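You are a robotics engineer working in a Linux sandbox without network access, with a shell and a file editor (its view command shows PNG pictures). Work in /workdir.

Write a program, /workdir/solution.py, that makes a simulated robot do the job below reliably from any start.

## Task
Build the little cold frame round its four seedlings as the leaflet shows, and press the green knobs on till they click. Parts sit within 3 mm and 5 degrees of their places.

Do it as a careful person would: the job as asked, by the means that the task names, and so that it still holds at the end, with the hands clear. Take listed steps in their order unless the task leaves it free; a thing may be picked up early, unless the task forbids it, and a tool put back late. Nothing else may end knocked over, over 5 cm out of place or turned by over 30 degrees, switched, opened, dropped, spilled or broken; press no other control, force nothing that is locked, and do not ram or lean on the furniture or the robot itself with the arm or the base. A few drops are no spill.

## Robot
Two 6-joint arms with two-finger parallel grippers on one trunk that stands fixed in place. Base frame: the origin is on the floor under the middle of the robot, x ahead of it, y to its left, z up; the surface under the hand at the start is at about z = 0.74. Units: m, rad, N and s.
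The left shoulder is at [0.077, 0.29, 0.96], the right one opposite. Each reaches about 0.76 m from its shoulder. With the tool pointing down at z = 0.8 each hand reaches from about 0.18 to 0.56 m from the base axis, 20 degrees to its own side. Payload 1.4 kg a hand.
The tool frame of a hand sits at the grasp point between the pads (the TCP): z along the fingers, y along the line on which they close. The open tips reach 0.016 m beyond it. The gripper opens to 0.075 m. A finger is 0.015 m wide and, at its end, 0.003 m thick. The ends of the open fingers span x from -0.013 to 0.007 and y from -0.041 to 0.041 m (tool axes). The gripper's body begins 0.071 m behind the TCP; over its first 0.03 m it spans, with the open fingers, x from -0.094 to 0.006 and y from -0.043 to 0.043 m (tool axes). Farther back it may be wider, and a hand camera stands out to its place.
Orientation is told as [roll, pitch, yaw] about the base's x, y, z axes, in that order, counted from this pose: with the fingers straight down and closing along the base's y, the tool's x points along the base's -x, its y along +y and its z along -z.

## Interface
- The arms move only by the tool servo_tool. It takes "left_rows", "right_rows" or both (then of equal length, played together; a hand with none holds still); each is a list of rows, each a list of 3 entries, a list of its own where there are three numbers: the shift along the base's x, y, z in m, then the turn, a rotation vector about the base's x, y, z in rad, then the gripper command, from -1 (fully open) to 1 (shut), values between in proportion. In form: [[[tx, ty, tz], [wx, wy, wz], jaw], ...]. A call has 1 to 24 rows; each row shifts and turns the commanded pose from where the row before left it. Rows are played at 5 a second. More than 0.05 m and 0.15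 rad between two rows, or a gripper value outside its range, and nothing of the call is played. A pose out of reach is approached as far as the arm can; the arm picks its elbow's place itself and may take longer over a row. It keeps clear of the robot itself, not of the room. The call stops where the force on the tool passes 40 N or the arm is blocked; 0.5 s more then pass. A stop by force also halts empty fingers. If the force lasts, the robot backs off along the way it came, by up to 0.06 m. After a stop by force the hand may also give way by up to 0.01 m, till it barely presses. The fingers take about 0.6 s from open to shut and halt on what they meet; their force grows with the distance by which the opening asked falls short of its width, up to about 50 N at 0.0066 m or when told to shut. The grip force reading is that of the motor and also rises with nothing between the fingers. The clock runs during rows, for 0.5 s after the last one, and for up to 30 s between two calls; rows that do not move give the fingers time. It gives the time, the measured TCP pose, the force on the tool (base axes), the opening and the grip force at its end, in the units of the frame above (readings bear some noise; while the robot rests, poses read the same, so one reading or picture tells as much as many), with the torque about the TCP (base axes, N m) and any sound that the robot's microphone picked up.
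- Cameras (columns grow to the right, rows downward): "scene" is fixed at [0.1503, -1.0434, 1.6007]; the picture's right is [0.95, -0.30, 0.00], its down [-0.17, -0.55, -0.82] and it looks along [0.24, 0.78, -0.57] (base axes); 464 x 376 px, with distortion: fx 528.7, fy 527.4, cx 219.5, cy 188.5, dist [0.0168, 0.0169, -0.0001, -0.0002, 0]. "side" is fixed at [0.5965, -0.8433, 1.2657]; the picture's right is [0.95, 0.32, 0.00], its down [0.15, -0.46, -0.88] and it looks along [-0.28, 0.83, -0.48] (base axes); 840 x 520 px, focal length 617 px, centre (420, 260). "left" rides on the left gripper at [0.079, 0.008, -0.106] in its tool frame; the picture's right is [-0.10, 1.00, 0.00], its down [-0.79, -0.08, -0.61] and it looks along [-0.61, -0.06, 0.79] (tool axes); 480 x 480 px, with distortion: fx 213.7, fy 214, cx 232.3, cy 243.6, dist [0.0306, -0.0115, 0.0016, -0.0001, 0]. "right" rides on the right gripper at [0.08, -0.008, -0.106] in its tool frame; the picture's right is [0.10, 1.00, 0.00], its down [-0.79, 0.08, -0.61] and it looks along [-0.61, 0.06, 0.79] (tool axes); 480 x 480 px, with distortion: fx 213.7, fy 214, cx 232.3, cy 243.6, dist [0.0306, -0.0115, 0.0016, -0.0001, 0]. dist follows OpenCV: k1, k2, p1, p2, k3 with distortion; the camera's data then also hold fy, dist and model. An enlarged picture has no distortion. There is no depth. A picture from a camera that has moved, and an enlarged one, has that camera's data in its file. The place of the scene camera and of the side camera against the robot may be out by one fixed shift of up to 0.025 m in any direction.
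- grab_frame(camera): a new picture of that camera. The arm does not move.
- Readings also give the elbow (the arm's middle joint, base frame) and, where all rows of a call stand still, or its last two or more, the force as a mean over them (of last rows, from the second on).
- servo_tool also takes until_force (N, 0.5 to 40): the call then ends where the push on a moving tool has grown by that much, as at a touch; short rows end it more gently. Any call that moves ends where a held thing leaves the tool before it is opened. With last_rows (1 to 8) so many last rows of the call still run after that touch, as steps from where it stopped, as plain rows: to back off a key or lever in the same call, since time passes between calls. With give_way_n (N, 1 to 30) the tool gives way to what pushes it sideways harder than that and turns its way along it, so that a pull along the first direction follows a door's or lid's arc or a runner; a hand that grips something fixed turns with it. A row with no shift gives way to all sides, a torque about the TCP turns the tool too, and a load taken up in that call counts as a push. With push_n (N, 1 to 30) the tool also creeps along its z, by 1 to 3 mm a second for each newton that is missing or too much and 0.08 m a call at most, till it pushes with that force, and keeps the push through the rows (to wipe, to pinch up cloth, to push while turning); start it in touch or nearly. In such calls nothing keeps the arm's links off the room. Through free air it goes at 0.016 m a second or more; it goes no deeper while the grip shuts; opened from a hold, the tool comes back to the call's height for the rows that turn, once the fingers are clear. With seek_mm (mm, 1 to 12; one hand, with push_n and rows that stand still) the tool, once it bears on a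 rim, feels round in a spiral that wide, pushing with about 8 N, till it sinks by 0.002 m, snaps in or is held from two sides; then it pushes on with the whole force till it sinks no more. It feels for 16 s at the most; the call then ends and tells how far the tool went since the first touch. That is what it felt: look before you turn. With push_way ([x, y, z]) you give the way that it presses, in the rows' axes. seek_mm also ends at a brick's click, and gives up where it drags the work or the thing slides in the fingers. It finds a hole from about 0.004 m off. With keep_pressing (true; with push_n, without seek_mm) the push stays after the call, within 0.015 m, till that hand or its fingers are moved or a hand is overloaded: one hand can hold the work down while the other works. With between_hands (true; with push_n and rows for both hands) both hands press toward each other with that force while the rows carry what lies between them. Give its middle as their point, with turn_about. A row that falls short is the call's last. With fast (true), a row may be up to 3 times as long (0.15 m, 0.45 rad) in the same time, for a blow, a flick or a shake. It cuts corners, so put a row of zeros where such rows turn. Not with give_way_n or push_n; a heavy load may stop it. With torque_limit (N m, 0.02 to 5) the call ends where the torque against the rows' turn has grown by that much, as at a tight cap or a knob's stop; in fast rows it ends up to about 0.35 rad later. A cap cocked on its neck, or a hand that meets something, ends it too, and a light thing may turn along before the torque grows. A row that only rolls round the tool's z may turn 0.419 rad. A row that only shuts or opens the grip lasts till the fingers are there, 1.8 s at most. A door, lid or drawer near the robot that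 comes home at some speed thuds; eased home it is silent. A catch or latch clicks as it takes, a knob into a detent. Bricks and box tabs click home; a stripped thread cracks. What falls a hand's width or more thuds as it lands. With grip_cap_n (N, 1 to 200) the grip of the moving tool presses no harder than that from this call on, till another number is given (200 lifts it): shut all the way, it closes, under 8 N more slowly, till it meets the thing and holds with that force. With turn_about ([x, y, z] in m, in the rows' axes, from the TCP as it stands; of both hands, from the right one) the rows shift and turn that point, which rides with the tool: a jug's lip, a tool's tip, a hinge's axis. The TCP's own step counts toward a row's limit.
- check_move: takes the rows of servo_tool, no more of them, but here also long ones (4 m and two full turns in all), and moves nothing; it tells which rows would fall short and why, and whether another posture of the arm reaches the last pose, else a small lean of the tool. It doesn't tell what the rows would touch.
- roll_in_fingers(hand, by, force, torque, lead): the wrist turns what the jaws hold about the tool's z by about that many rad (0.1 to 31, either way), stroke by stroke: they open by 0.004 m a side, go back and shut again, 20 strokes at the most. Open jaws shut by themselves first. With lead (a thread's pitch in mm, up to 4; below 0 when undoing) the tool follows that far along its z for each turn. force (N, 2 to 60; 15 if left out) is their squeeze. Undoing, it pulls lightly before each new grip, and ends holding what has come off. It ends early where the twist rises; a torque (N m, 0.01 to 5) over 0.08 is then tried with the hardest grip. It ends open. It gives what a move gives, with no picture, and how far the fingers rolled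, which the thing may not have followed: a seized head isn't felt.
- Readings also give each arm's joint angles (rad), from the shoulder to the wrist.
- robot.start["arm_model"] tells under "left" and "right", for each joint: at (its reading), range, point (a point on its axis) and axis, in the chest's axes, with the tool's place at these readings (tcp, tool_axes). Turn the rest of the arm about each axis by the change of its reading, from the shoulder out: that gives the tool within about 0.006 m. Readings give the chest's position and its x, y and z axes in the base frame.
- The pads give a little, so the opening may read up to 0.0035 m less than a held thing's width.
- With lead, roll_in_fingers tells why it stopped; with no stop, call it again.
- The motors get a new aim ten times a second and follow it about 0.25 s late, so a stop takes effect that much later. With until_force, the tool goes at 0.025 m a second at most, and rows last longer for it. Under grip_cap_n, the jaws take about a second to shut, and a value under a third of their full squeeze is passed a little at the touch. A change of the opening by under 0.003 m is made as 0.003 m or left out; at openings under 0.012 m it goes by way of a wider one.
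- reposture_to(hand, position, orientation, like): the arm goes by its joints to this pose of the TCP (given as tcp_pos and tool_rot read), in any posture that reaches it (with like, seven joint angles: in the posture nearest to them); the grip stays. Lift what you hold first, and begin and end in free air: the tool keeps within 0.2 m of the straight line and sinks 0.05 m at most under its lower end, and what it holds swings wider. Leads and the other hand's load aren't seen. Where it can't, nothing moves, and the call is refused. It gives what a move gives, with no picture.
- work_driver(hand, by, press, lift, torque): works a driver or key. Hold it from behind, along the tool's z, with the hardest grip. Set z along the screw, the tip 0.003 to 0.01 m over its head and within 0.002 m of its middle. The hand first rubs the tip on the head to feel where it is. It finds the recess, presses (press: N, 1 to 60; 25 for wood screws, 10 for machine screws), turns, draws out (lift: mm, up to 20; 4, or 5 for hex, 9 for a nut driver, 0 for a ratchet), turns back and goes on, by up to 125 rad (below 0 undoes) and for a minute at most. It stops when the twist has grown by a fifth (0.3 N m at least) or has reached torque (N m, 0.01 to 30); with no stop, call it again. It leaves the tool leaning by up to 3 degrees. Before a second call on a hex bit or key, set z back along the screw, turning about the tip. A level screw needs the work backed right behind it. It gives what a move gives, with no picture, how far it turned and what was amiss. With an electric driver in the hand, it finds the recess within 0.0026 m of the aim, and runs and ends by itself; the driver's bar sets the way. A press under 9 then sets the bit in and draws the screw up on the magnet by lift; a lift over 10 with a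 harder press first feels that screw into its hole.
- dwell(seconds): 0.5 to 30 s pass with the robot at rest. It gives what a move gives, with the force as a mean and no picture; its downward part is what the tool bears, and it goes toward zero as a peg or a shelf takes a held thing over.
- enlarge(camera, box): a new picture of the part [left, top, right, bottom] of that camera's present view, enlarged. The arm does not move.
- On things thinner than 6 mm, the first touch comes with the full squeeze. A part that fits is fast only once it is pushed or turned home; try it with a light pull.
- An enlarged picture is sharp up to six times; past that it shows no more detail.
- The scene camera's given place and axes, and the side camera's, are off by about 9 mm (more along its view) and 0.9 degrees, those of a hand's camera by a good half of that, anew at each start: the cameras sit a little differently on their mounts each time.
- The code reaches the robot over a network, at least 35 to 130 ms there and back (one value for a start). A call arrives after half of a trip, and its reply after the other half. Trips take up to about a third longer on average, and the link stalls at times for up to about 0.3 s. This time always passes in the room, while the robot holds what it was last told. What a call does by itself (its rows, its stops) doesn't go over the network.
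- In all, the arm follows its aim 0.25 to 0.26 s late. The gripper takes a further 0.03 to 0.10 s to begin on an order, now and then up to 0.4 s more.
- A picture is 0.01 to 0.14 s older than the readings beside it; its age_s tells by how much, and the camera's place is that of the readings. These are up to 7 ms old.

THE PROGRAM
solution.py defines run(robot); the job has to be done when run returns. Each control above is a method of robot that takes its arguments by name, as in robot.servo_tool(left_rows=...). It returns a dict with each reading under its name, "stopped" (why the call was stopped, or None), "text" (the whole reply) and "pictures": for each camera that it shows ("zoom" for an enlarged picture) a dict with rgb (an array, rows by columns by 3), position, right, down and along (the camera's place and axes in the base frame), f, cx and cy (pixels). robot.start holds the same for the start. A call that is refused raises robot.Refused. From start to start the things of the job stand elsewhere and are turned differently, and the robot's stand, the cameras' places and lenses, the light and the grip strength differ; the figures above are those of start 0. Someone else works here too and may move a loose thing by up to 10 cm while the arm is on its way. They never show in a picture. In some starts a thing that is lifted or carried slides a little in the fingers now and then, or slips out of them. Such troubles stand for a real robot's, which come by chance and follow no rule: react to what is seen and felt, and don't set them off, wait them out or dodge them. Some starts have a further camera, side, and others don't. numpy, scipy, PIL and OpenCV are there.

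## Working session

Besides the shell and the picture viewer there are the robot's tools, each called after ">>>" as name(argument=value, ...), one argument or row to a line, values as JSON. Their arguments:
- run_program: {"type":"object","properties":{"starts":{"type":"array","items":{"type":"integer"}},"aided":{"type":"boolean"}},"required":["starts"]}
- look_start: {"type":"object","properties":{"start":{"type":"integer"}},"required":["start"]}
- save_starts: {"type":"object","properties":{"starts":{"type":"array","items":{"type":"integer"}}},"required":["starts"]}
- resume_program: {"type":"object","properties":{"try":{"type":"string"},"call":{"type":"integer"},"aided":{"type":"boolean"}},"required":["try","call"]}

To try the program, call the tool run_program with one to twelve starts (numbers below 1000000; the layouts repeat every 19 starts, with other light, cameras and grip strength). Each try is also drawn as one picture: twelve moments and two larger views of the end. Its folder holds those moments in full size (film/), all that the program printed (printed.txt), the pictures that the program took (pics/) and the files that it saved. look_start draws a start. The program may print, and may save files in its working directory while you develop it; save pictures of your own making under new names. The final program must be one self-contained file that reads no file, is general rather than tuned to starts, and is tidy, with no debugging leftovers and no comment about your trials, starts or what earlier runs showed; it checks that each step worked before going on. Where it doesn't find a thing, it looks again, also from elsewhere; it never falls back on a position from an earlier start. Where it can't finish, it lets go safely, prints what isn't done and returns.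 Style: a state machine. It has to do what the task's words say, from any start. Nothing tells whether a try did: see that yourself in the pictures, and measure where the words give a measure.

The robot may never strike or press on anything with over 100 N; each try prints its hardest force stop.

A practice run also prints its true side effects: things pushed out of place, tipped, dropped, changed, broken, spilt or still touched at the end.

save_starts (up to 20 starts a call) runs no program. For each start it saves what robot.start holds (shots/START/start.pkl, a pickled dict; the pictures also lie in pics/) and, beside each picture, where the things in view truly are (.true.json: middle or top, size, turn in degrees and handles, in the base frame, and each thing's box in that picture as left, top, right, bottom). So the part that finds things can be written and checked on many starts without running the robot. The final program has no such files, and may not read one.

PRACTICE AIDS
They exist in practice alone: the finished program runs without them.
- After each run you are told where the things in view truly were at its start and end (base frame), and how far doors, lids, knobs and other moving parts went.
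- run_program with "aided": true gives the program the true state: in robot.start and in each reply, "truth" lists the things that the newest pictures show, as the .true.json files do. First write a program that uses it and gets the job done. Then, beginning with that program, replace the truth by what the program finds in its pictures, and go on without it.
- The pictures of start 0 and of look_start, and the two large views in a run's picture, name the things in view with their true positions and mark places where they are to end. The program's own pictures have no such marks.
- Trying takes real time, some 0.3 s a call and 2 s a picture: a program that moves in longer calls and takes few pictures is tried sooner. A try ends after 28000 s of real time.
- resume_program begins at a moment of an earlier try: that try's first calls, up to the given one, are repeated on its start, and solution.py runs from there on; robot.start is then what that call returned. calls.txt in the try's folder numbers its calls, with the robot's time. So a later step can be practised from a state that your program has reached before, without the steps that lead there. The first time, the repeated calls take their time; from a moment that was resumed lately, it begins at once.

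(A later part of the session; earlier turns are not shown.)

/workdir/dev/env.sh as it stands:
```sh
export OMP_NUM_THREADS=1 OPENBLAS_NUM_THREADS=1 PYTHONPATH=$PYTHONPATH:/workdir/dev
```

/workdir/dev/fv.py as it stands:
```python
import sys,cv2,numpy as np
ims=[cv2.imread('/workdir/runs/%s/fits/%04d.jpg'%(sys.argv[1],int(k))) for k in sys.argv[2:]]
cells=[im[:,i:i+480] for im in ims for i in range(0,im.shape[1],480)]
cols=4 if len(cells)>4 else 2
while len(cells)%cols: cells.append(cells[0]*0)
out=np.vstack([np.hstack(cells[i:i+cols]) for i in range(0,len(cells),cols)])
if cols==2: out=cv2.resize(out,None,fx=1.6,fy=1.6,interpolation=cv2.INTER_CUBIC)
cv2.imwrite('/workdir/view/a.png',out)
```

>>> run_program(
  starts=[35,36,37,38,39,40,41,42,43,44,45,46],
)

```text
start 35: the program ran to its end; ended at 1024 s after 797 calls; force stops 0; side effects: none; picture: runs/033_start35/film.png
truly, at the start (base frame, m): frame base middle [0.429, 0.036, 0.751], turned -177.0 degrees; potted seedling middle [0.402, -0.134, 0.776], turned -78.0 degrees; potted seedling middle [0.371, -0.323, 0.776], turned -18.0 degrees; potted seedling middle [0.369, -0.226, 0.776], turned 72.0 degrees; potted seedling middle [0.259, -0.411, 0.776], turned 162.0 degrees; corner post middle [0.514, -0.116, 0.814], turned 179.0 degrees; corner post middle [0.513, -0.172, 0.814], turned 89.0 degrees; corner post middle [0.512, -0.228, 0.814], turned 179.0 degrees; corner post middle [0.511, -0.284, 0.814], turned 89.0 degrees; short pane middle [0.432, 0.255, 0.791], turned -92.0 degrees; short pane middle [0.472, 0.254, 0.791], turned -92.0 degrees; long pane middle [0.511, 0.252, 0.791], turned -92.0 degrees; long pane middle [0.551, 0.251, 0.791], turned -92.0 degrees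; top frame middle [0.309, 0.309, 0.748], turned -88.0 degrees; frame lid middle [0.268, -0.123, 0.755], turned 84.0 degrees; frame lid middle [0.268, -0.228, 0.755], turned -96.0 degrees
truly, at the end (base frame, m): frame base middle [0.429, 0.036, 0.751], turned -177.0 degrees; potted seedling middle [0.388, 0.003, 0.788], turned -15.0 degrees; potted seedling middle [0.385, 0.062, 0.788], turned -30.0 degrees; potted seedling middle [0.472, 0.008, 0.788], turned 61.0 degrees; potted seedling middle [0.47, 0.068, 0.788], turned -45.0 degrees; corner post middle [0.52, 0.107, 0.814], turned -177.0 degrees; corner post middle [0.338, -0.034, 0.814], turned 2.0 degrees; corner post middle [0.33, 0.096, 0.814], turned -87.0 degrees; corner post middle [0.528, -0.023, 0.814], turned 93.0 degrees; short pane middle [0.524, 0.041, 0.807], turned -87.0 degrees; short pane middle [0.334, 0.032, 0.807], turned -87.0 degrees; long pane middle [0.433, -0.029, 0.807], turned 3.0 degrees; long pane middle [0.426, 0.101, 0.807], turned 3.0 degrees; top frame middle [0.429, 0.037, 0.862], turned -177.0 degrees; frame lid middle [0.474, 0.04, 0.88], turned 3.0 degrees; frame lid middle [0.384, 0.035, 0.88], turned 3.0 degrees
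done {'pot': 4, 'post': 4, 'short pane': 2, 'long pane': 2, 'frame': 1, 'knob': 4, 'lid': 2} real 2310 cpu 290

start 36: the program ran to its end; ended at 1586 s after 1192 calls; force stops 0; side effects: none; picture: runs/033_start36/film.png
truly, at the start (base frame, m): frame base middle [0.489, 0.064, 0.751], turned -89.0 degrees; potted seedling middle [0.554, -0.385, 0.776], turned -47.0 degrees; potted seedling middle [0.461, -0.32, 0.776], turned -139.0 degrees; potted seedling middle [0.665, 0.059, 0.776], turned -13.0 degrees; potted seedling middle [0.37, -0.325, 0.776], turned -151.0 degrees; corner post middle [0.599, -0.104, 0.814], turned -172.0 degrees; corner post middle [0.607, -0.159, 0.814], turned 98.0 degrees; corner post middle [0.614, -0.215, 0.814], turned -172.0 degrees; corner post middle [0.622, -0.27, 0.814], turned 98.0 degrees; short pane middle [0.524, 0.274, 0.791], turned -73.0 degrees; short pane middle [0.562, 0.285, 0.791], turned -73.0 degrees; long pane middle [0.601, 0.297, 0.791], turned -73.0 degrees; long pane middle [0.639, 0.308, 0.791], turned -73.0 degrees; top frame middle [0.382, 0.368, 0.748], turned -95.0 degrees; frame lid middle [0.413, -0.125, 0.755], turned -77.0 degrees; frame lid middle [0.361, -0.227, 0.755], turned -94.0 degrees
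truly, at the end (base frame, m): frame base middle [0.447, 0.065, 0.751], turned -66.0 degrees; potted seedling middle [0.493, 0.039, 0.788], turned 7.0 degrees; potted seedling middle [0.402, 0.092, 0.788], turned -85.0 degrees; potted seedling middle [0.438, 0.013, 0.788], turned 57.0 degrees; potted seedling middle [0.458, 0.115, 0.788], turned -99.0 degrees; corner post middle [0.467, 0.179, 0.814], turned -155.0 degrees; corner post middle [0.428, -0.048, 0.814], turned 24.0 degrees; corner post middle [0.349, 0.125, 0.814], turned -65.0 degrees; corner post middle [0.546, 0.006, 0.814], turned 115.0 degrees; short pane middle [0.487, -0.021, 0.807], turned 24.0 degrees; short pane middle [0.409, 0.152, 0.807], turned 24.0 degrees; long pane middle [0.507, 0.093, 0.807], turned -66.0 degrees; long pane middle [0.388, 0.039, 0.807], turned -65.0 degrees; top frame middle [0.447, 0.066, 0.862], turned -66.0 degrees; frame lid middle [0.465, 0.025, 0.88], turned -66.0 degrees; frame lid middle [0.429, 0.106, 0.88], turned -66.0 degrees
176 insert trouble: the pot is not where it should be
187 verify trouble: the pot is not where it should be
235 carry trouble: the left arm was stopped on its way: stopped in row 10 (left hand): the held thing left the tool; the commanded pose is now the measured one
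done {'pot': 4, 'post': 4, 'short pane': 2, 'long pane': 2, 'frame': 1, 'knob': 4, 'lid': 2} real 3115 cpu 454

start 37: the program ran to its end; ended at 1156 s after 876 calls; force stops 0; side effects: none; picture: runs/033_start37/film.png
truly, at the start (base frame, m): frame base middle [0.443, 0.17, 0.751], turned -75.0 degrees; potted seedling middle [0.689, -0.199, 0.776], turned -45.0 degrees; potted seedling middle [0.427, -0.125, 0.776], turned -27.0 degrees; potted seedling middle [0.561, -0.296, 0.776], turned -134.0 degrees; potted seedling middle [0.339, -0.232, 0.776], turned 58.0 degrees; corner post middle [0.534, -0.02, 0.814], turned 175.0 degrees; corner post middle [0.529, -0.076, 0.814], turned 85.0 degrees; corner post middle [0.524, -0.132, 0.814], turned 175.0 degrees; corner post middle [0.52, -0.187, 0.814], turned 85.0 degrees; short pane middle [0.466, 0.423, 0.791], turned -83.0 degrees; short pane middle [0.505, 0.428, 0.791], turned -83.0 degrees; long pane middle [0.545, 0.432, 0.791], turned -83.0 degrees; long pane middle [0.585, 0.437, 0.791], turned -83.0 degrees; top frame middle [0.33, 0.438, 0.748], turned -91.0 degrees; frame lid middle [0.453, -0.293, 0.755], turned 1.0 degrees; frame lid middle [0.312, -0.101, 0.755], turned -158.0 degrees
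truly, at the end (base frame, m): frame base middle [0.444, 0.17, 0.751], turned -75.0 degrees; potted seedling middle [0.483, 0.138, 0.788], turned 14.0 degrees; potted seedling middle [0.403, 0.203, 0.788], turned 18.0 degrees; potted seedling middle [0.426, 0.121, 0.788], turned -93.0 degrees; potted seedling middle [0.463, 0.217, 0.788], turned 132.0 degrees; corner post middle [0.53, 0.094, 0.814], turned 104.0 degrees; corner post middle [0.405, 0.061, 0.814], turned 14.0 degrees; corner post middle [0.357, 0.245, 0.814], turned -76.0 degrees; corner post middle [0.483, 0.278, 0.814], turned -166.0 degrees; short pane middle [0.468, 0.078, 0.807], turned -165.0 degrees; short pane middle [0.421, 0.262, 0.807], turned -166.0 degrees; long pane middle [0.381, 0.153, 0.807], turned 104.0 degrees; long pane middle [0.506, 0.186, 0.807], turned 104.0 degrees; top frame middle [0.444, 0.17, 0.862], turned -76.0 degrees; frame lid middle [0.456, 0.127, 0.88], turned 104.0 degrees; frame lid middle [0.433, 0.213, 0.88], turned -76.0 degrees
done {'pot': 4, 'post': 4, 'short pane': 2, 'long pane': 2, 'frame': 1, 'knob': 4, 'lid': 2} real 2480 cpu 310

start 38: the program ran to its end; ended at 1085 s after 823 calls; force stops 0; side effects: none; picture: runs/033_start38/film.png
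truly, at the start (base frame, m): frame base middle [0.434, 0.069, 0.751], turned -81.0 degrees; potted seedling middle [0.565, -0.408, 0.776], turned 4.0 degrees; potted seedling middle [0.555, -0.266, 0.776], turned 143.0 degrees; potted seedling middle [0.723, -0.251, 0.776], turned -22.0 degrees; potted seedling middle [0.365, -0.383, 0.776], turned 34.0 degrees; corner post middle [0.425, -0.125, 0.814], turned -166.0 degrees; corner post middle [0.438, -0.179, 0.814], turned 104.0 degrees; corner post middle [0.452, -0.234, 0.814], turned -166.0 degrees; corner post middle [0.466, -0.288, 0.814], turned 104.0 degrees; short pane middle [0.516, 0.361, 0.791], turned -91.0 degrees; short pane middle [0.556, 0.36, 0.791], turned -91.0 degrees; long pane middle [0.596, 0.36, 0.791], turned -91.0 degrees; long pane middle [0.636, 0.359, 0.791], turned -91.0 degrees; top frame middle [0.354, 0.36, 0.748], turned -88.0 degrees; frame lid middle [0.301, -0.135, 0.755], turned -85.0 degrees; frame lid middle [0.317, -0.232, 0.755], turned -85.0 degrees
truly, at the end (base frame, m): frame base middle [0.434, 0.069, 0.751], turned -81.0 degrees; potted seedling middle [0.457, 0.115, 0.788], turned 44.0 degrees; potted seedling middle [0.471, 0.032, 0.788], turned -102.0 degrees; potted seedling middle [0.413, 0.023, 0.788], turned 18.0 degrees; potted seedling middle [0.398, 0.104, 0.788], turned 44.0 degrees; corner post middle [0.483, 0.173, 0.814], turned -171.0 degrees; corner post middle [0.386, -0.036, 0.814], turned 9.0 degrees; corner post middle [0.355, 0.152, 0.814], turned -82.0 degrees; corner post middle [0.514, -0.015, 0.814], turned 99.0 degrees; short pane middle [0.45, -0.025, 0.807], turned -170.0 degrees; short pane middle [0.42, 0.162, 0.807], turned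 -171.0 degrees; long pane middle [0.37, 0.057, 0.807], turned 99.0 degrees; long pane middle [0.499, 0.079, 0.807], turned 99.0 degrees; top frame middle [0.434, 0.069, 0.862], turned -80.0 degrees; frame lid middle [0.427, 0.112, 0.88], turned -81.0 degrees; frame lid middle [0.442, 0.024, 0.88], turned -80.0 degrees
done {'pot': 4, 'post': 4, 'short pane': 2, 'long pane': 2, 'frame': 1, 'knob': 4, 'lid': 2} real 2253 cpu 267

start 39: the program ran to its end; ended at 1191 s after 889 calls; force stops 0; side effects: none; picture: runs/033_start39/film.png
truly, at the start (base frame, m): frame base middle [0.456, 0.121, 0.751], turned -91.0 degrees; potted seedling middle [0.489, -0.288, 0.776], turned -95.0 degrees; potted seedling middle [0.687, -0.217, 0.776], turned -49.0 degrees; potted seedling middle [0.296, -0.261, 0.776], turned -7.0 degrees; potted seedling middle [0.393, -0.256, 0.776], turned -18.0 degrees; corner post middle [0.512, -0.052, 0.814], turned -173.0 degrees; corner post middle [0.519, -0.107, 0.814], turned 97.0 degrees; corner post middle [0.526, -0.163, 0.814], turned -173.0 degrees; corner post middle [0.532, -0.218, 0.814], turned 97.0 degrees; short pane middle [0.473, 0.392, 0.791], turned -98.0 degrees; short pane middle [0.512, 0.386, 0.791], turned -98.0 degrees; long pane middle [0.552, 0.381, 0.791], turned -98.0 degrees; long pane middle [0.592, 0.375, 0.791], turned -98.0 degrees; top frame middle [0.329, 0.396, 0.748], turned -80.0 degrees; frame lid middle [0.34, -0.062, 0.755], turned -86.0 degrees; frame lid middle [0.28, -0.159, 0.755], turned 92.0 degrees
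truly, at the end (base frame, m): frame base middle [0.456, 0.121, 0.751], turned -91.0 degrees; potted seedling middle [0.487, 0.079, 0.788], turned -51.0 degrees; potted seedling middle [0.428, 0.164, 0.788], turned -80.0 degrees; potted seedling middle [0.488, 0.161, 0.788], turned 38.0 degrees; potted seedling middle [0.425, 0.078, 0.788], turned -34.0 degrees; corner post middle [0.523, 0.215, 0.814], turned -179.0 degrees; corner post middle [0.391, 0.027, 0.814], turned -1.0 degrees; corner post middle [0.393, 0.217, 0.814], turned -90.0 degrees; corner post middle [0.521, 0.025, 0.814], turned 89.0 degrees; short pane middle [0.456, 0.026, 0.807], turned 179.0 degrees; short pane middle [0.458, 0.215, 0.807], turned 179.0 degrees; long pane middle [0.522, 0.119, 0.807], turned 89.0 degrees; long pane middle [0.392, 0.121, 0.807], turned 89.0 degrees; top frame middle [0.456, 0.121, 0.862], turned -91.0 degrees; frame lid middle [0.457, 0.165, 0.88], turned -91.0 degrees; frame lid middle [0.456, 0.076, 0.88], turned 89.0 degrees
done {'pot': 4, 'post': 4, 'short pane': 2, 'long pane': 2, 'frame': 1, 'knob': 4, 'lid': 2} real 2552 cpu 350

start 40: the program ran to its end; ended at 1067 s after 771 calls; force stops 0; side effects: none; picture: runs/033_start40/film.png
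truly, at the start (base frame, m): frame base middle [0.355, 0.015, 0.751], turned -91.0 degrees; potted seedling middle [0.616, -0.165, 0.776], turned 34.0 degrees; potted seedling middle [0.415, -0.152, 0.776], turned 13.0 degrees; potted seedling middle [0.361, -0.423, 0.776], turned 114.0 degrees; potted seedling middle [0.385, -0.286, 0.776], turned -63.0 degrees; corner post middle [0.496, -0.118, 0.814], turned 179.0 degrees; corner post middle [0.495, -0.174, 0.814], turned 89.0 degrees; corner post middle [0.494, -0.23, 0.814], turned 179.0 degrees; corner post middle [0.494, -0.286, 0.814], turned 89.0 degrees; short pane middle [0.426, 0.301, 0.791], turned -73.0 degrees; short pane middle [0.465, 0.312, 0.791], turned -73.0 degrees; long pane middle [0.503, 0.324, 0.791], turned -73.0 degrees; long pane middle [0.541, 0.335, 0.791], turned -73.0 degrees; top frame middle [0.275, 0.298, 0.748], turned -89.0 degrees; frame lid middle [0.277, -0.185, 0.755], turned -91.0 degrees; frame lid middle [0.283, -0.312, 0.755], turned -97.0 degrees
truly, at the end (base frame, m): frame base middle [0.355, 0.015, 0.751], turned -91.0 degrees; potted seedling middle [0.385, -0.028, 0.788], turned 64.0 degrees; potted seedling middle [0.324, -0.026, 0.788], turned 58.0 degrees; potted seedling middle [0.326, 0.058, 0.788], turned -111.0 degrees; potted seedling middle [0.385, 0.057, 0.788], turned -63.0 degrees; corner post middle [0.421, 0.109, 0.814], turned 180.0 degrees; corner post middle [0.288, -0.08, 0.814], turned -1.0 degrees; corner post middle [0.291, 0.111, 0.814], turned -91.0 degrees; corner post middle [0.419, -0.081, 0.814], turned 89.0 degrees; short pane middle [0.354, -0.081, 0.807], turned 0.0 degrees; short pane middle [0.356, 0.109, 0.807], turned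 -1.0 degrees; long pane middle [0.42, 0.013, 0.807], turned -91.0 degrees; long pane middle [0.29, 0.015, 0.807], turned -91.0 degrees; top frame middle [0.355, 0.015, 0.862], turned -91.0 degrees; frame lid middle [0.355, 0.06, 0.88], turned -90.0 degrees; frame lid middle [0.354, -0.031, 0.88], turned -91.0 degrees
done {'pot': 4, 'post': 4, 'short pane': 2, 'long pane': 2, 'frame': 1, 'knob': 4, 'lid': 2} real 2375 cpu 316

start 41: the program ran to its end; ended at 1070 s after 762 calls; force stops 0; side effects: none; picture: runs/033_start41/film.png
truly, at the start (base frame, m): frame base middle [0.429, 0.229, 0.751], turned 87.0 degrees; potted seedling middle [0.393, -0.159, 0.776], turned 50.0 degrees; potted seedling middle [0.294, -0.194, 0.776], turned -172.0 degrees; potted seedling middle [0.263, 0.199, 0.776], turned 179.0 degrees; potted seedling middle [0.41, -0.248, 0.776], turned 82.0 degrees; corner post middle [0.521, 0.061, 0.814], turned -178.0 degrees; corner post middle [0.522, 0.005, 0.814], turned 92.0 degrees; corner post middle [0.524, -0.051, 0.814], turned -178.0 degrees; corner post middle [0.526, -0.107, 0.814], turned 92.0 degrees; short pane middle [0.449, 0.51, 0.791], turned -79.0 degrees; short pane middle [0.488, 0.518, 0.791], turned -79.0 degrees; long pane middle [0.527, 0.526, 0.791], turned -79.0 degrees; long pane middle [0.566, 0.533, 0.791], turned -79.0 degrees; top frame middle [0.317, 0.506, 0.748], turned -91.0 degrees; frame lid middle [0.272, 0.036, 0.755], turned -87.0 degrees; frame lid middle [0.338, -0.065, 0.755], turned -95.0 degrees
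truly, at the end (base frame, m): frame base middle [0.429, 0.229, 0.751], turned 87.0 degrees; potted seedling middle [0.455, 0.185, 0.788], turned 91.0 degrees; potted seedling middle [0.462, 0.268, 0.788], turned -116.0 degrees; potted seedling middle [0.401, 0.272, 0.788], turned -80.0 degrees; potted seedling middle [0.397, 0.189, 0.788], turned 168.0 degrees; corner post middle [0.369, 0.327, 0.814], turned -93.0 degrees; corner post middle [0.499, 0.319, 0.814], turned 178.0 degrees; corner post middle [0.488, 0.13, 0.814], turned 87.0 degrees; corner post middle [0.359, 0.137, 0.814], turned -3.0 degrees; short pane middle [0.424, 0.133, 0.807], turned 177.0 degrees; short pane middle [0.435, 0.323, 0.807], turned 177.0 degrees; long pane middle [0.364, 0.232, 0.807], turned 86.0 degrees; long pane middle [0.494, 0.224, 0.807], turned 87.0 degrees; top frame middle [0.429, 0.228, 0.862], turned -93.0 degrees; frame lid middle [0.426, 0.184, 0.88], turned -93.0 degrees; frame lid middle [0.43, 0.273, 0.88], turned -93.0 degrees
428 grasp trouble: the left arm finds no clear way
done {'pot': 4, 'post': 4, 'short pane': 2, 'long pane': 2, 'frame': 1, 'knob': 4, 'lid': 2} real 2225 cpu 279

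start 42: the program ran to its end; ended at 1288 s after 1047 calls; force stops 0; side effects: none; picture: runs/033_start42/film.png
truly, at the start (base frame, m): frame base middle [0.495, -0.064, 0.751], turned 170.0 degrees; potted seedling middle [0.29, -0.175, 0.776], turned 77.0 degrees; potted seedling middle [0.412, -0.44, 0.776], turned 84.0 degrees; potted seedling middle [0.589, -0.512, 0.776], turned 102.0 degrees; potted seedling middle [0.471, -0.286, 0.776], turned -92.0 degrees; corner post middle [0.54, -0.211, 0.814], turned 180.0 degrees; corner post middle [0.54, -0.267, 0.814], turned 90.0 degrees; corner post middle [0.54, -0.323, 0.814], turned 180.0 degrees; corner post middle [0.54, -0.379, 0.814], turned 90.0 degrees; short pane middle [0.492, 0.261, 0.791], turned -87.0 degrees; short pane middle [0.532, 0.263, 0.791], turned -87.0 degrees; long pane middle [0.572, 0.265, 0.791], turned -87.0 degrees; long pane middle [0.612, 0.267, 0.791], turned -87.0 degrees; top frame middle [0.374, 0.246, 0.748], turned -89.0 degrees; frame lid middle [0.363, -0.278, 0.755], turned -64.0 degrees; frame lid middle [0.315, -0.446, 0.755], turned -8.0 degrees
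truly, at the end (base frame, m): frame base middle [0.458, -0.064, 0.751], turned 170.0 degrees; potted seedling middle [0.494, -0.101, 0.788], turned -8.0 degrees; potted seedling middle [0.506, -0.041, 0.788], turned 179.0 degrees; potted seedling middle [0.412, -0.086, 0.788], turned 169.0 degrees; potted seedling middle [0.422, -0.026, 0.788], turned -57.0 degrees; corner post middle [0.563, -0.017, 0.814], turned 170.0 degrees; corner post middle [0.354, -0.111, 0.814], turned -10.0 degrees; corner post middle [0.376, 0.016, 0.814], turned -100.0 degrees; corner post middle [0.54, -0.145, 0.814], turned 79.0 degrees; short pane middle [0.552, -0.081, 0.807], turned -100.0 degrees; short pane middle [0.364, -0.048, 0.807], turned -100.0 degrees; long pane middle [0.447, -0.128, 0.807], turned -10.0 degrees; long pane middle [0.47, 0.0, 0.807], turned -10.0 degrees; top frame middle [0.458, -0.064, 0.862], turned 170.0 degrees; frame lid middle [0.414, -0.057, 0.88], turned -10.0 degrees; frame lid middle [0.502, -0.072, 0.88], turned -10.0 degrees
done {'pot': 4, 'post': 4, 'short pane': 2, 'long pane': 2, 'frame': 1, 'knob': 4, 'lid': 2} real 2818 cpu 391

start 43: the program ran to its end; ended at 1131 s after 829 calls; force stops 0; side effects: none; picture: runs/033_start43/film.png
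truly, at the start (base frame, m): frame base middle [0.44, -0.03, 0.751], turned -90.0 degrees; potted seedling middle [0.284, -0.124, 0.776], turned -68.0 degrees; potted seedling middle [0.322, -0.463, 0.776], turned 125.0 degrees; potted seedling middle [0.575, -0.082, 0.776], turned -176.0 degrees; potted seedling middle [0.563, -0.484, 0.776], turned 11.0 degrees; corner post middle [0.549, -0.187, 0.814], turned 177.0 degrees; corner post middle [0.546, -0.243, 0.814], turned 87.0 degrees; corner post middle [0.543, -0.299, 0.814], turned 177.0 degrees; corner post middle [0.54, -0.355, 0.814], turned 87.0 degrees; short pane middle [0.491, 0.2, 0.791], turned -54.0 degrees; short pane middle [0.523, 0.223, 0.791], turned -54.0 degrees; long pane middle [0.555, 0.247, 0.791], turned -54.0 degrees; long pane middle [0.588, 0.27, 0.791], turned -54.0 degrees; top frame middle [0.325, 0.225, 0.748], turned -90.0 degrees; frame lid middle [0.314, -0.225, 0.755], turned -119.0 degrees; frame lid middle [0.441, -0.247, 0.755], turned 173.0 degrees
truly, at the end (base frame, m): frame base middle [0.422, -0.021, 0.751], turned -90.0 degrees; potted seedling middle [0.452, 0.021, 0.788], turned -128.0 degrees; potted seedling middle [0.452, -0.064, 0.788], turned 126.0 degrees; potted seedling middle [0.393, -0.063, 0.788], turned -161.0 degrees; potted seedling middle [0.393, 0.021, 0.788], turned 71.0 degrees; corner post middle [0.356, 0.073, 0.814], turned -90.0 degrees; corner post middle [0.356, -0.117, 0.814], turned 0.0 degrees; corner post middle [0.486, 0.074, 0.814], turned -179.0 degrees; corner post middle [0.486, -0.116, 0.814], turned 90.0 degrees; short pane middle [0.421, -0.116, 0.807], turned 0.0 degrees; short pane middle [0.421, 0.074, 0.807], turned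 0.0 degrees; long pane middle [0.486, -0.021, 0.807], turned -90.0 degrees; long pane middle [0.356, -0.022, 0.807], turned -90.0 degrees; top frame middle [0.421, -0.021, 0.862], turned -90.0 degrees; frame lid middle [0.421, 0.024, 0.88], turned -90.0 degrees; frame lid middle [0.42, -0.066, 0.88], turned -90.0 degrees
done {'pot': 4, 'post': 4, 'short pane': 2, 'long pane': 2, 'frame': 1, 'knob': 4, 'lid': 2} real 2456 cpu 310

start 44: the program ran to its end; ended at 1131 s after 794 calls; force stops 0; side effects: none; picture: runs/033_start44/film.png
truly, at the start (base frame, m): frame base middle [0.388, -0.001, 0.751], turned 0.0 degrees; potted seedling middle [0.213, -0.123, 0.776], turned -90.0 degrees; potted seedling middle [0.268, -0.198, 0.776], turned -28.0 degrees; potted seedling middle [0.337, -0.159, 0.776], turned 89.0 degrees; potted seedling middle [0.377, -0.404, 0.776], turned -131.0 degrees; corner post middle [0.502, -0.158, 0.814], turned -167.0 degrees; corner post middle [0.514, -0.213, 0.814], turned 103.0 degrees; corner post middle [0.527, -0.267, 0.814], turned -167.0 degrees; corner post middle [0.539, -0.322, 0.814], turned 103.0 degrees; short pane middle [0.436, 0.29, 0.791], turned -101.0 degrees; short pane middle [0.476, 0.283, 0.791], turned -101.0 degrees; long pane middle [0.515, 0.275, 0.791], turned -101.0 degrees; long pane middle [0.554, 0.268, 0.791], turned -101.0 degrees; top frame middle [0.275, 0.28, 0.748], turned -90.0 degrees; frame lid middle [0.226, -0.394, 0.755], turned -163.0 degrees; frame lid middle [0.386, -0.261, 0.755], turned -67.0 degrees
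truly, at the end (base frame, m): frame base middle [0.388, -0.001, 0.751], turned 0.0 degrees; potted seedling middle [0.431, 0.028, 0.788], turned 120.0 degrees; potted seedling middle [0.43, -0.031, 0.788], turned -59.0 degrees; potted seedling middle [0.347, 0.028, 0.788], turned 44.0 degrees; potted seedling middle [0.347, -0.032, 0.788], turned -71.0 degrees; corner post middle [0.293, 0.064, 0.814], turned -90.0 degrees; corner post middle [0.483, 0.064, 0.814], turned 180.0 degrees; corner post middle [0.293, -0.066, 0.814], turned 0.0 degrees; corner post middle [0.484, -0.066, 0.814], turned 90.0 degrees; short pane middle [0.483, 0.0, 0.807], turned 90.0 degrees; short pane middle [0.293, 0.0, 0.807], turned 90.0 degrees; long pane middle [0.389, -0.066, 0.807], turned -180.0 degrees; long pane middle [0.389, 0.064, 0.807], turned -180.0 degrees; top frame middle [0.388, -0.001, 0.862], turned -180.0 degrees; frame lid middle [0.432, -0.001, 0.88], turned 0.0 degrees; frame lid middle [0.343, 0.0, 0.88], turned 0.0 degrees
509 grasp trouble: the frame is not where it should be
done {'pot': 4, 'post': 4, 'short pane': 2, 'long pane': 2, 'frame': 1, 'knob': 4, 'lid': 2} real 2421 cpu 311

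start 45: the program ran to its end; ended at 1189 s after 822 calls; force stops 0; side effects: none; picture: runs/033_start45/film.png
truly, at the start (base frame, m): frame base middle [0.357, 0.051, 0.751], turned -84.0 degrees; potted seedling middle [0.224, -0.137, 0.776], turned 93.0 degrees; potted seedling middle [0.662, -0.294, 0.776], turned -33.0 degrees; potted seedling middle [0.393, -0.26, 0.776], turned -38.0 degrees; potted seedling middle [0.35, -0.405, 0.776], turned 34.0 degrees; corner post middle [0.502, -0.137, 0.814], turned 177.0 degrees; corner post middle [0.499, -0.193, 0.814], turned 87.0 degrees; corner post middle [0.496, -0.249, 0.814], turned 177.0 degrees; corner post middle [0.494, -0.305, 0.814], turned 87.0 degrees; short pane middle [0.434, 0.313, 0.791], turned -95.0 degrees; short pane middle [0.474, 0.31, 0.791], turned -95.0 degrees; long pane middle [0.514, 0.306, 0.791], turned -95.0 degrees; long pane middle [0.554, 0.303, 0.791], turned -95.0 degrees; top frame middle [0.298, 0.351, 0.748], turned -96.0 degrees; frame lid middle [0.363, -0.15, 0.755], turned -53.0 degrees; frame lid middle [0.261, -0.294, 0.755], turned -109.0 degrees
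truly, at the end (base frame, m): frame base middle [0.357, 0.051, 0.751], turned -84.0 degrees; potted seedling middle [0.382, 0.094, 0.788], turned 159.0 degrees; potted seedling middle [0.392, 0.012, 0.788], turned 34.0 degrees; potted seedling middle [0.333, 0.006, 0.788], turned -62.0 degrees; potted seedling middle [0.322, 0.09, 0.788], turned 10.0 degrees; corner post middle [0.432, -0.037, 0.814], turned 96.0 degrees; corner post middle [0.303, -0.05, 0.814], turned 6.0 degrees; corner post middle [0.283, 0.139, 0.814], turned -84.0 degrees; corner post middle [0.412, 0.152, 0.814], turned -174.0 degrees; short pane middle [0.368, -0.043, 0.807], turned -174.0 degrees; short pane middle [0.348, 0.146, 0.807], turned -174.0 degrees; long pane middle [0.422, 0.058, 0.807], turned 96.0 degrees; long pane middle [0.293, 0.044, 0.807], turned 96.0 degrees; top frame middle [0.357, 0.051, 0.862], turned -84.0 degrees; frame lid middle [0.362, 0.008, 0.88], turned -84.0 degrees; frame lid middle [0.353, 0.096, 0.88], turned -84.0 degrees
568 grasp trouble: the knob is not where it should be
610 grasp trouble: the knob is not where it should be
done {'pot': 4, 'post': 4, 'short pane': 2, 'long pane': 2, 'frame': 1, 'knob': 4, 'lid': 2} real 2535 cpu 346

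start 46: the program ran to its end; ended at 1197 s after 1006 calls; force stops 0; side effects: none; picture: runs/033_start46/film.png
truly, at the start (base frame, m): frame base middle [0.44, 0.17, 0.751], turned -90.0 degrees; potted seedling middle [0.281, -0.294, 0.776], turned 114.0 degrees; potted seedling middle [0.411, -0.307, 0.776], turned 103.0 degrees; potted seedling middle [0.58, 0.183, 0.776], turned -65.0 degrees; potted seedling middle [0.629, -0.28, 0.776], turned 132.0 degrees; corner post middle [0.525, -0.054, 0.814], turned 164.0 degrees; corner post middle [0.51, -0.108, 0.814], turned 74.0 degrees; corner post middle [0.495, -0.162, 0.814], turned 164.0 degrees; corner post middle [0.48, -0.216, 0.814], turned 74.0 degrees; short pane middle [0.475, 0.482, 0.791], turned -95.0 degrees; short pane middle [0.515, 0.479, 0.791], turned -95.0 degrees; long pane middle [0.555, 0.475, 0.791], turned -95.0 degrees; long pane middle [0.594, 0.472, 0.791], turned -95.0 degrees; top frame middle [0.348, 0.446, 0.748], turned -89.0 degrees; frame lid middle [0.31, -0.027, 0.755], turned 22.0 degrees; frame lid middle [0.327, -0.176, 0.755], turned -10.0 degrees
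truly, at the end (base frame, m): frame base middle [0.44, 0.17, 0.751], turned -90.0 degrees; potted seedling middle [0.411, 0.212, 0.788], turned 99.0 degrees; potted seedling middle [0.41, 0.128, 0.788], turned -152.0 degrees; potted seedling middle [0.469, 0.212, 0.788], turned -50.0 degrees; potted seedling middle [0.471, 0.129, 0.788], turned -137.0 degrees; corner post middle [0.505, 0.075, 0.814], turned 91.0 degrees; corner post middle [0.505, 0.265, 0.814], turned 179.0 degrees; corner post middle [0.375, 0.265, 0.814], turned -90.0 degrees; corner post middle [0.375, 0.075, 0.814], turned 0.0 degrees; short pane middle [0.44, 0.075, 0.807], turned 180.0 degrees; short pane middle [0.441, 0.264, 0.807], turned -180.0 degrees; long pane middle [0.505, 0.17, 0.807], turned 90.0 degrees; long pane middle [0.375, 0.17, 0.807], turned 90.0 degrees; top frame middle [0.44, 0.17, 0.862], turned -90.0 degrees; frame lid middle [0.441, 0.125, 0.88], turned 90.0 degrees; frame lid middle [0.44, 0.215, 0.88], turned 90.0 degrees
done {'pot': 4, 'post': 4, 'short pane': 2, 'long pane': 2, 'frame': 1, 'knob': 4, 'lid': 2} real 2517 cpu 302
```

```bash
cd /workdir; cp -r src src_033; for s in $(seq 35 46); do echo -n "$s snaps: $(grep -o "snap" runs/033_start$s/trace.txt | wc -l) heard: "; grep -o "'heard', [^)]*" runs/033_start$s/trace.txt | sed -E 's/[0-9.]+//g' | sort | uniq -c | tr '\n' ';' | tr -s ' '; echo; done; cat /tmp/r1.txt
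```

```text
35 snaps: 4 heard:  4 'heard', 'snap';
36 snaps: 4 heard:  4 'heard', 'snap';
37 snaps: 4 heard:  4 'heard', 'snap';
38 snaps: 4 heard:  4 'heard', 'snap';
39 snaps: 4 heard:  4 'heard', 'snap';
40 snaps: 4 heard:  4 'heard', 'snap';
41 snaps: 4 heard:  4 'heard', 'snap';
42 snaps: 4 heard:  4 'heard', 'snap';
43 snaps: 4 heard:  4 'heard', 'snap';
44 snaps: 4 heard:  4 'heard', 'snap';
45 snaps: 4 heard:  4 'heard', 'snap';
46 snaps: 4 heard:  4 'heard', 'snap';
029_start102 185 2 [221.  67. 762.] [-0.9  0.5] free 387 picks 0 [(2, 'base'), (40, 'frame')] []
029_start104 246 2 [750. -49. 762.] [1.  0.2] free 0 picks 0 [(1, 'leaflet'), (40, 'base')] []
030_start112 274 1 [455.  59. 784.] [0.2 1. ] free 431 picks 2 [(0, 'base'), (5, 'pot')] []
030_start115 472 0 [ 609. -145.  762.] [-1.   0.3] free 82 picks 0 [(9, 'post rack'), (25, 'post')] ['right pot g50 -> [ 420. -150.  740.] L0']
030_start115 472 1 [672. -94. 762.] [0.9 0.5] free 29 picks 0 [(1, 'leaflet'), (40, 'base')] ['right pot g50 -> [ 420. -150.  740.] L0']
[((False, 0), 3), ((False, 1), 2), ((True, 1), 44), ((True, 2), 19), ((True, 3), 4)]
```

```bash
cd /workdir; cat dev/tr.sh; W=170 bash dev/tr.sh 033_start36 160 290 | grep -v "rows {" | head -90
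```

```text
#!/bin/bash
# tr.sh run from to : compact trace
awk -v a=${2:-0} -v b=${3:-99999} '$1>=a && $1<=b' /workdir/runs/$1/trace.txt | sed -E "s/stopped in row [0-9]+ \((left|right) hand\): the force on the tool changed.*/STOP/; s/\{'until_force': ([0-9.]+)\}/u\1/; s/ +/ /g; s/^ //; s/^([0-9]+) [0-9.]+ /\1 /" | cut -c1-${W:-150}
160 fit 43 measure knob [0.88] hand 1.5/0.2 knob 1.2/1.3
160 off [-0.35 0.1 -1.11] [ 0.64 -1.15 -0. ] miss 0.4
160 STATE choose
160 STATE grasp right pot [ 373.24 -323.68 740. ] to [494. 41. 752.] tilt 30
162 fit 44 sight pot [0.78] hand 0.3/0.5 pot 0.7/0.3
163 r 4 rows u12 at [370.3, -328.0, 780.3] F [0.4, 0.0, 0.1] w 62.1 g 0.0 
164 r 1 rows u12 at [371.7, -327.6, 780.8] F [-1.3, 0.5, 0.0] w 62.1 g 0.1 
165 r 1 rows u12 at [371.1, -327.9, 780.1] F [0.0, -0.2, 0.7] w 62.1 g 0.1 
166 r 1 rows u12 at [371.4, -327.6, 780.6] F [-0.1, -0.1, 0.0] w 62.1 g 0.2 
167 fit 45 sight pot [0.8] hand 0.5/0.2 pot 0.5/0.0
169 STATE carry
170 fit 46 carry pot [0.61] pot 1.6/0.4
173 STATE insert
175 fit 47 measure pot [0.69 0.93] base 1.2/0.0 hand 1.2/0.2 hand 2.3/0.2 pot 1.9/1.3
175 off [-1.84 -1.9 82.38] [-1.19 0.28 0.69] miss 2.6
176 r 4 rows u10 at [493.4, 41.8, 808.9] F [-1.2, -0.6, -1.0] w 31.0 g 0.1 stopped in row 4 (right hand): the held thing left the tool; the commanded 
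176 TROUBLE the pot is not where it should be
176 STATE recover
177 STATE release
179 STATE verify
181 fit 48 measure pot [0.14 0.9 ] base 0.2/0.0 hand 0.6/0.2 hand 1.8/0.2 pot 1.6/1.2
181 off [0. 0. 0.] [ 0. -0. 0.] miss 0.0
184 fit 49 measure pot [0.15 0.9 ] base 0.1/0.0 hand 0.1/0.0 hand 0.4/0.3 pot 4.0/0.5
184 off [0. 0. 0.] [-0. -0. 0.] miss 0.0
187 fit 50 measure pot [0.17 0.91] base 0.4/0.1 hand 0.3/0.1 hand 1.3/0.2 pot 1.4/1.5
187 off [0. 0. 0.] [-0. -0. 0.] miss 0.0
187 TROUBLE the pot is not where it should be
187 STATE recover
190 STATE choose
190 STATE survey
212 JUMP 51 find_again base [0.66] 1.0/0.1 [450.44 67.71 762.13] [ 0. -0. 1.]
212 JUMP 52 find_again post rack [0.77] 1.7/0.2 [ 614.12 -185.56 738.83] [0. 0. 1.]
212 JUMP 53 find_again pane rack [0.61] 2.0/0.1 [584.18 293.41 739.17] [0. 0. 1.]
214 fit 54 check_rack post rack [0.83] post 2.2/0.2
214 fit 55 check_rack post rack [0.83] post 0.0/0.0
214 fit 56 check_rack post [0.9] post 0.1/0.1
214 fit 57 check_rack post [0.96] post 0.2/0.1
214 fit 58 check_rack post [0.9] post 0.1/0.1
214 fit 59 check_rack post [0.9] post 0.1/0.2
216 fit 60 check_rack pane rack [0.71] pane 1.8/0.0
216 fit 61 check_rack pane rack [0.7] pane 0.0/0.0
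216 fit 62 check_rack short pane [0.79] short 0.4/0.1
216 fit 63 check_rack short pane [0.81] short 0.3/0.2
216 fit 64 check_rack long pane [0.8] long 0.2/0.1
216 fit 65 check_rack long pane [0.72] long 0.3/0.1
220 fit 66 seek pot [0.12 0.85] base 0.4/0.2 hand 0.7/0.3 hand 0.6/0.3 pot 1.1/0.2
220 green [465. 15. 795.] 3.02
224 green [465. 15. 795.] 6.27
224 JUMP 67 examine pot [0.87] 952.6/62.4 [506.94 48.67 764.29] [-0.69 -0.54 0.48]
224 fit 68 examine pot [0.84 0.97] base 1.1/0.2 hand 0.5/0.2 hand 1.0/0.3 pot 2.9/0.3
224 seek pot True [506.19 49.56 766.15] lean 61 True
224 STATE choose
224 STATE grasp left pot [506.19 49.56 766.15] to [570. 150. 740.] tilt 30
226 fit 69 sight pot [0.74 0.79] base 0.7/0.2 hand 0.4/0.3 pot 0.7/1.1
227 l 4 rows u12 at [477.5, 26.0, 792.2] F [0.3, -0.3, -0.3] w 56.0 g 0.0 
228 l 1 rows u12 at [478.0, 25.5, 790.4] F [0.3, 0.1, 0.3] w 56.0 g 0.0 
229 l 1 rows u12 at [479.4, 25.6, 790.5] F [0.9, 0.4, -0.1] w 56.0 g 0.1 
230 l 1 rows u12 at [479.4, 26.1, 790.9] F [0.1, -0.5, 0.2] w 56.0 g 0.1 
231 fit 70 sight pot [0.74 0.48] base 0.4/0.2 hand 0.8/0.1 pot 0.3/0.2
233 STATE carry
234 fit 71 carry pot [0.58] pot 1.4/0.7
235 TROUBLE the left arm was stopped on its way: stopped in row 10 (left hand): the held thing left the tool; the commanded pose is now the measured one
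235 STATE recover
238 STATE choose
238 STATE survey
264 JUMP 72 find_again base [0.64] 1.2/0.0 [450.52 66.95 762.12] [ 0. -0. 1.]
264 JUMP 73 find_again post rack [0.77] 2.0/0.1 [ 613.83 -185.81 739.25] [0. 0. 1.]
264 JUMP 74 find_again pane rack [0.62] 0.9/0.1 [584.52 292.52 739.39] [0. 0. 1.]
266 fit 75 check_rack post rack [0.83] post 0.9/0.1
266 fit 76 check_rack post rack [0.83] post 0.0/0.0
266 fit 77 check_rack post [0.88] post 0.1/0.1
266 fit 78 check_rack post [0.94] post 0.2/0.2
266 fit 79 check_rack post [0.91] post 0.1/0.1
266 fit 80 check_rack post [0.91] post 0.0/0.1
268 fit 81 check_rack pane rack [0.71] pane 1.0/0.1
268 fit 82 check_rack pane rack [0.72] pane 0.0/0.0
268 fit 83 check_rack short pane [0.8] short 0.1/0.1
268 fit 84 check_rack short pane [0.8] short 0.2/0.1
268 fit 85 check_rack long pane [0.8] long 0.1/0.0
268 fit 86 check_rack long pane [0.68] long 0.1/0.0
272 fit 87 seek pot [0.11 0.75] base 1.0/0.1 hand 1.5/0.4 hand 1.1/0.4 pot 9.5/1.3
272 JUMP 88 seek pot [0.16 0.73] 9.7/3.8 [498.43 41.87 759.99] [-0.67 -0.53 0.52]
272 green [505. 80. 825.] 4.75
276 green [510. 80. 820.] 8.42
276 JUMP 89 examine pot [0.84] 941.2/145.8 [507.45 78.84 761.45] [-0.02 -0.01 1. ]
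276 fit 90 examine pot [0.86 0.95] base 0.3/0.1 hand 1.0/0.3 hand 0.9/0.2 pot 1.9/0.2
276 seek pot True [505.8 79.16 761.73] lean 1 True
276 STATE choose
276 STATE grasp right pot [ 464.79 -318.15 740. ] to [405. 93. 752.] tilt 20
278 fit 91 sight pot [0.84] hand 1.2/0.6 pot 2.6/0.3
```

```bash
cd /workdir; W=150 bash dev/tr.sh 033_start41 415 470 | grep -vE "rows|check_rack" | head -40; echo; W=150 bash dev/tr.sh 033_start45 555 660 | grep -vE "rows|check_rack" | head -60; echo;  W=150 bash dev/tr.sh 033_start44 500 550 | grep -vE "rows|check_rack" | head -30
```

```text
415 fit 121 measure short pane [0.72 0.96 0. 0.78 0.8 0.86] base 0.2/0.1 hand 0.4/0.2 hand 0.1/0.1 short 0.0/0.1
415 off [ 0.33 0.14 126.1 ] [-0.04 -0.09 0.1 ] miss 0.4
419 fit 122 measure short pane [0.73 0.96 0. 0.75 0.82 0.84] base 0.2/0.0 hand 0.2/0.2 hand 0.1/0.1 short 0.2/0.2
419 off [-0.37 0.09 95.22] [-0.09 0.06 0.09] miss 0.4
423 fit 123 measure short pane [0.79 0.74 0. 0.78 0.68 0.73] base 0.9/0.2 hand 1.0/0.3 hand 0.7/0.2 short 0.4/0.3
423 off [-0.09 -0.5 -0.11] [0.16 0.04 0.06] miss 0.6
423 STATE release
425 STATE verify
427 fit 124 measure short pane [0.77 0.81 0. 0.82 0.69 0.78] base 0.1/0.1 hand 0.6/0.4 hand 0.4/0.1 short 0.5/0.2
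427 off [ 0.2 -0.11 -0.49] [ 0.05 0.12 -0.11] miss 0.3
427 STATE choose
427 STATE grasp left long pane [567.38 502.36 746.45] to [495. 224. 762.] tilt 20
428 TROUBLE the left arm finds no clear way
428 STATE recover
431 STATE choose
431 STATE survey
454 JUMP 125 find_again base [0.64] 0.9/0.2 [430.7 227.72 762. ] [0. 0. 1.]
454 JUMP 126 find_again post rack [0.71] 0.2/0.2 [525.43 -22.92 739.24] [0. 0. 1.]
454 JUMP 127 find_again pane rack [0.76] 1.6/0.1 [508.26 513.54 740.47] [0. 0. 1.]
456 STATE choose
456 STATE grasp left long pane [567.55 502.94 746.01] to [496. 224. 762.] tilt 20
458 fit 132 sight long pane [0.79 0.79] pane 0.7/0.2 hand 0.6/0.2 long 0.3/0.2
463 fit 133 sight long pane [0.49 0.76] pane 0.1/0.1 hand 0.5/0.4 long 0.3/1.7
468 fit 134 sight long pane [0.58 0.76] pane 0.7/0.0 hand 1.4/0.4 long 0.1/1.4

557 fit 148 sight knob [0.74] hand 2.7/0.3 knob 0.4/0.0
562 fit 149 sight knob [0.74] hand 2.7/0.3 knob 0.2/0.0
567 fit 150 sight knob [0.74] hand 2.7/0.3 knob 0.1/0.0
568 TROUBLE the knob is not where it should be
568 STATE recover
571 STATE choose
571 STATE survey
593 JUMP 151 find_again base [0.67] 0.7/0.5 [353.66 54.6 762. ] [0. 0. 1.]
593 JUMP 152 find_again post rack [0.72] 1.3/0.2 [ 496.99 -216.48 739.72] [0. 0. 1.]
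593 JUMP 153 find_again pane rack [0.77] 1.2/0.1 [487.04 312.82 739.25] [0. 0. 1.]
593 green [565. 40. 755.] 2.70
597 green [565. 40. 755.] 6.26
597 JUMP 154 examine knob [0.81] 9.4/59.9 [563.93 39.99 735.03] [ 0. -0.02 1. ]
597 fit 155 examine knob [0.82] hand 0.2/0.0 hand 0.2/0.0 knob 0.2/0.1
597 seek knob True [563.99 40.02 740. ] lean 0 False
597 STATE choose
597 STATE grasp left knob [563.99 40.02 740. ] to [430. -32. 871.] tilt 40
599 fit 156 sight knob [0.67] hand 1.6/0.2 knob 1.0/0.2
604 fit 157 sight knob [0.07] hand 1.6/0.1 knob 1.4/0.0
607 fit 158 sight knob [0.06] hand 1.5/0.2 knob 1.1/0.0
609 fit 159 sight knob [0.07] hand 2.1/0.2 knob 0.7/0.0
610 TROUBLE the knob is not where it should be
610 STATE recover
613 STATE choose
613 STATE survey
640 JUMP 160 find_again base [0.6] 1.2/0.2 [354.08 55.72 762. ] [0. 0. 1.]
640 JUMP 161 find_again post rack [0.73] 1.3/0.1 [ 496.33 -215.34 739.72] [0. 0. 1.]
640 JUMP 162 find_again pane rack [0.76] 1.1/0.0 [487.04 313.88 739.25] [0. 0. 1.]
640 green [560. 105. 755.] 3.00
644 green [560. 105. 755.] 6.72
644 JUMP 163 examine knob [0.82] 62.5/60.2 [560.63 105.3 735.33] [0.02 0.02 1. ]
644 fit 164 examine knob [0.82] hand 0.3/0.1 hand 0.5/0.1 knob 0.1/0.1
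644 seek knob True [560.65 105.41 740. ] lean 0 False
644 STATE choose
644 STATE grasp left knob [560.65 105.41 740. ] to [430. -31. 871.] tilt 20
646 fit 165 sight knob [0.64] hand 2.0/0.2 knob 3.9/0.1
650 fit 166 sight knob [0.53] hand 0.6/0.2 knob 0.6/0.0
655 fit 167 sight knob [0.54] hand 1.3/0.1 knob 0.1/0.0
657 fit 168 sight knob [0.55] hand 1.2/0.1 knob 0.3/0.0
659 STATE carry
660 fit 169 carry knob [0.64] knob 1.1/1.6

500 fit 137 measure long pane [0.71 0.87 0.81 0.77 0.74 0.81] base 0.3/0.0 hand 1.1/0.2 hand 0.5/0.0 long 1.2/0.7
500 off [ 0.5 -0.59 0.44] [-0.98 -0.22 0.19] miss 1.0
500 STATE release
502 STATE verify
504 fit 138 measure long pane [0.82 0.89 0.72 0.79 0.75 0.82] base 0.3/0.0 hand 0.4/0.3 hand 0.4/0.0 long 1.0/0.8
504 off [ 0.13 -0.94 -0.01] [-0.72 0.19 0.18] miss 1.2
504 STATE choose
504 STATE grasp left frame [275.94 276.43 740. ] to [389. -4. 854.] tilt 0
506 fit 139 sight frame [0.14] hand 1.2/0.3 frame 2.6/1.5
506 JUMP 140 sight frame [0.17] 5.4/0.2 [281.2 281.42 739.61] [0. 0. 1.]
509 fit 141 sight frame [0.17] hand 1.4/0.1 hand 2.5/0.2 frame 10.0/1.3
509 JUMP 142 sight frame [0.18] 3.4/0.1 [283.26 286.9 739.6 ] [ 0. -0. 1.]
509 TROUBLE the frame is not where it should be
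509 STATE recover
512 STATE choose
512 STATE survey
534 JUMP 143 find_again base [0.64] 1.9/0.1 [387.35 -5.23 762. ] [0. 0. 1.]
534 JUMP 144 find_again post rack [0.63] 0.9/0.8 [ 520.86 -243.98 740.27] [0. 0. 1.]
534 JUMP 145 find_again pane rack [0.77] 1.1/0.0 [494.89 275.18 740.12] [0. 0. 1.]
538 JUMP 146 examine frame [0.95] 62.7/1.5 [312.04 329.01 740.27] [-0.01 -0.01 1. ]
538 fit 147 examine frame [0.95] hand 0.2/0.0 hand 0.1/0.0 frame 0.0/0.0
538 seek frame True [312.04 329.03 740. ] lean 0 False
538 STATE choose
538 STATE grasp left frame [312.04 329.03 740. ] to [387. -5. 854.] tilt 10
540 fit 148 sight frame [0.94] hand 0.4/0.1 frame 0.5/0.2
542 fit 149 sight frame [0.94] hand 0.3/0.1 frame 0.3/0.0
544 STATE carry
545 fit 150 carry frame [0.99] frame 0.4/0.3
547 STATE insert
549 fit 151 measure frame [0.92 0.88 0.71 0.84 0.87 0.74] base 0.8/0.0 hand 1.5/0.1 hand 1.1/0.1 frame 0.2/0.3
```

```bash
cd /workdir; W=150 bash dev/tr.sh 033_start45 549 569; W=150 bash dev/tr.sh 033_start45 599 610; cd dev; . ./env.sh; python fv.py 033_start45 147 150 156 157
```

```text
550 fit 146 measure knob [0.63 0.9 ] frame 0.7/0.1 hand 0.6/0.2 hand 0.4/0.2 knob 0.1/0.6
550 off [ 0.11 0.06 -0.06] [ 0.21 -0.6 -0. ] miss 0.1
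550 STATE choose
550 STATE grasp left knob [564.41 41.33 740. ] to [429. -33. 871.] tilt 30
552 fit 147 sight knob [0.73] hand 2.6/0.4 knob 5.8/0.1
553 l 10 rows u12 at [513.5, 82.1, 924.8] F [-2.8, 0.5, -0.2] w 38.0 g 0.1 
554 l 3 rows u12 at [513.5, 82.1, 924.8] F [-2.1, 1.5, 0.0] w 38.0 g 0.1 
555 l 3 rows u12 at [513.5, 82.1, 924.8] F [-3.2, 0.9, 0.5] w 38.0 g 0.0 
556 l 3 rows u12 at [513.5, 82.1, 924.8] F [-1.7, 0.5, -0.1] w 38.0 g 0.0 
557 fit 148 sight knob [0.74] hand 2.7/0.3 knob 0.4/0.0
558 l 10 rows u12 at [513.5, 82.1, 924.8] F [-3.0, 0.8, -0.7] w 38.0 g 0.1 
559 l 3 rows u12 at [513.5, 82.1, 924.8] F [-1.7, 1.2, -0.3] w 38.0 g 0.1 
560 l 3 rows u12 at [513.5, 82.1, 924.8] F [-2.8, 1.0, -0.3] w 38.0 g 0.1 
561 l 3 rows u12 at [513.5, 82.1, 924.8] F [-1.8, 0.3, 1.0] w 38.0 g 0.2 
562 fit 149 sight knob [0.74] hand 2.7/0.3 knob 0.2/0.0
563 l 10 rows u12 at [513.5, 82.1, 924.8] F [-1.7, 1.7, 0.0] w 38.0 g 0.0 
564 l 3 rows u12 at [513.5, 82.1, 924.8] F [-2.5, 0.9, -1.0] w 38.0 g 0.1 
565 l 3 rows u12 at [513.5, 82.1, 924.8] F [-1.8, 1.0, -0.5] w 38.0 g 0.0 
566 l 3 rows u12 at [513.5, 82.1, 924.8] F [-2.0, 0.2, -1.0] w 38.0 g 0.1 
567 fit 150 sight knob [0.74] hand 2.7/0.3 knob 0.1/0.0
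568 l 1 rows {'grip_cap_n': 200} at [513.9, 81.8, 924.7] F [-2.4, 1.7, -0.2] w 0.0 g 41.0 
568 TROUBLE the knob is not where it should be
568 STATE recover
569 l 1 rows {} at [513.9, 81.8, 924.7] F [-2.7, 1.4, -0.8] w 0.0 g 40.4 
599 fit 156 sight knob [0.67] hand 1.6/0.2 knob 1.0/0.2
600 l 4 rows u12 at [562.7, 33.8, 770.0] F [0.5, 1.0, 1.2] w 38.0 g 0.0 
601 l 1 rows u12 at [563.6, 34.0, 767.3] F [1.3, -1.4, 0.3] w 38.0 g 0.0 
602 l 1 rows u12 at [562.8, 33.6, 766.7] F [-0.6, -0.3, -0.2] w 38.0 g 0.0 
603 l 1 rows u12 at [563.1, 33.1, 767.0] F [-0.7, -0.5, -1.0] w 38.0 g 0.0 
604 fit 157 sight knob [0.07] hand 1.6/0.1 knob 1.4/0.0
605 l 1 rows u12 at [563.4, 31.6, 770.2] F [-0.2, 0.2, -0.7] w 38.0 g 0.1 
606 l 1 rows u12 at [562.5, 32.2, 770.0] F [2.9, -0.9, -1.0] w 38.0 g 0.0 
607 fit 158 sight knob [0.06] hand 1.5/0.2 knob 1.1/0.0
608 l 1 rows u12 at [563.2, 31.9, 771.5] F [2.5, -0.8, -0.8] w 38.0 g 0.0 
609 fit 159 sight knob [0.07] hand 2.1/0.2 knob 0.7/0.0
610 l 1 rows {'grip_cap_n': 200} at [563.3, 32.4, 771.4] F [2.1, -0.1, -0.6] w 0.0 g 40.9 
610 TROUBLE the knob is not where it should be
610 STATE recover
```

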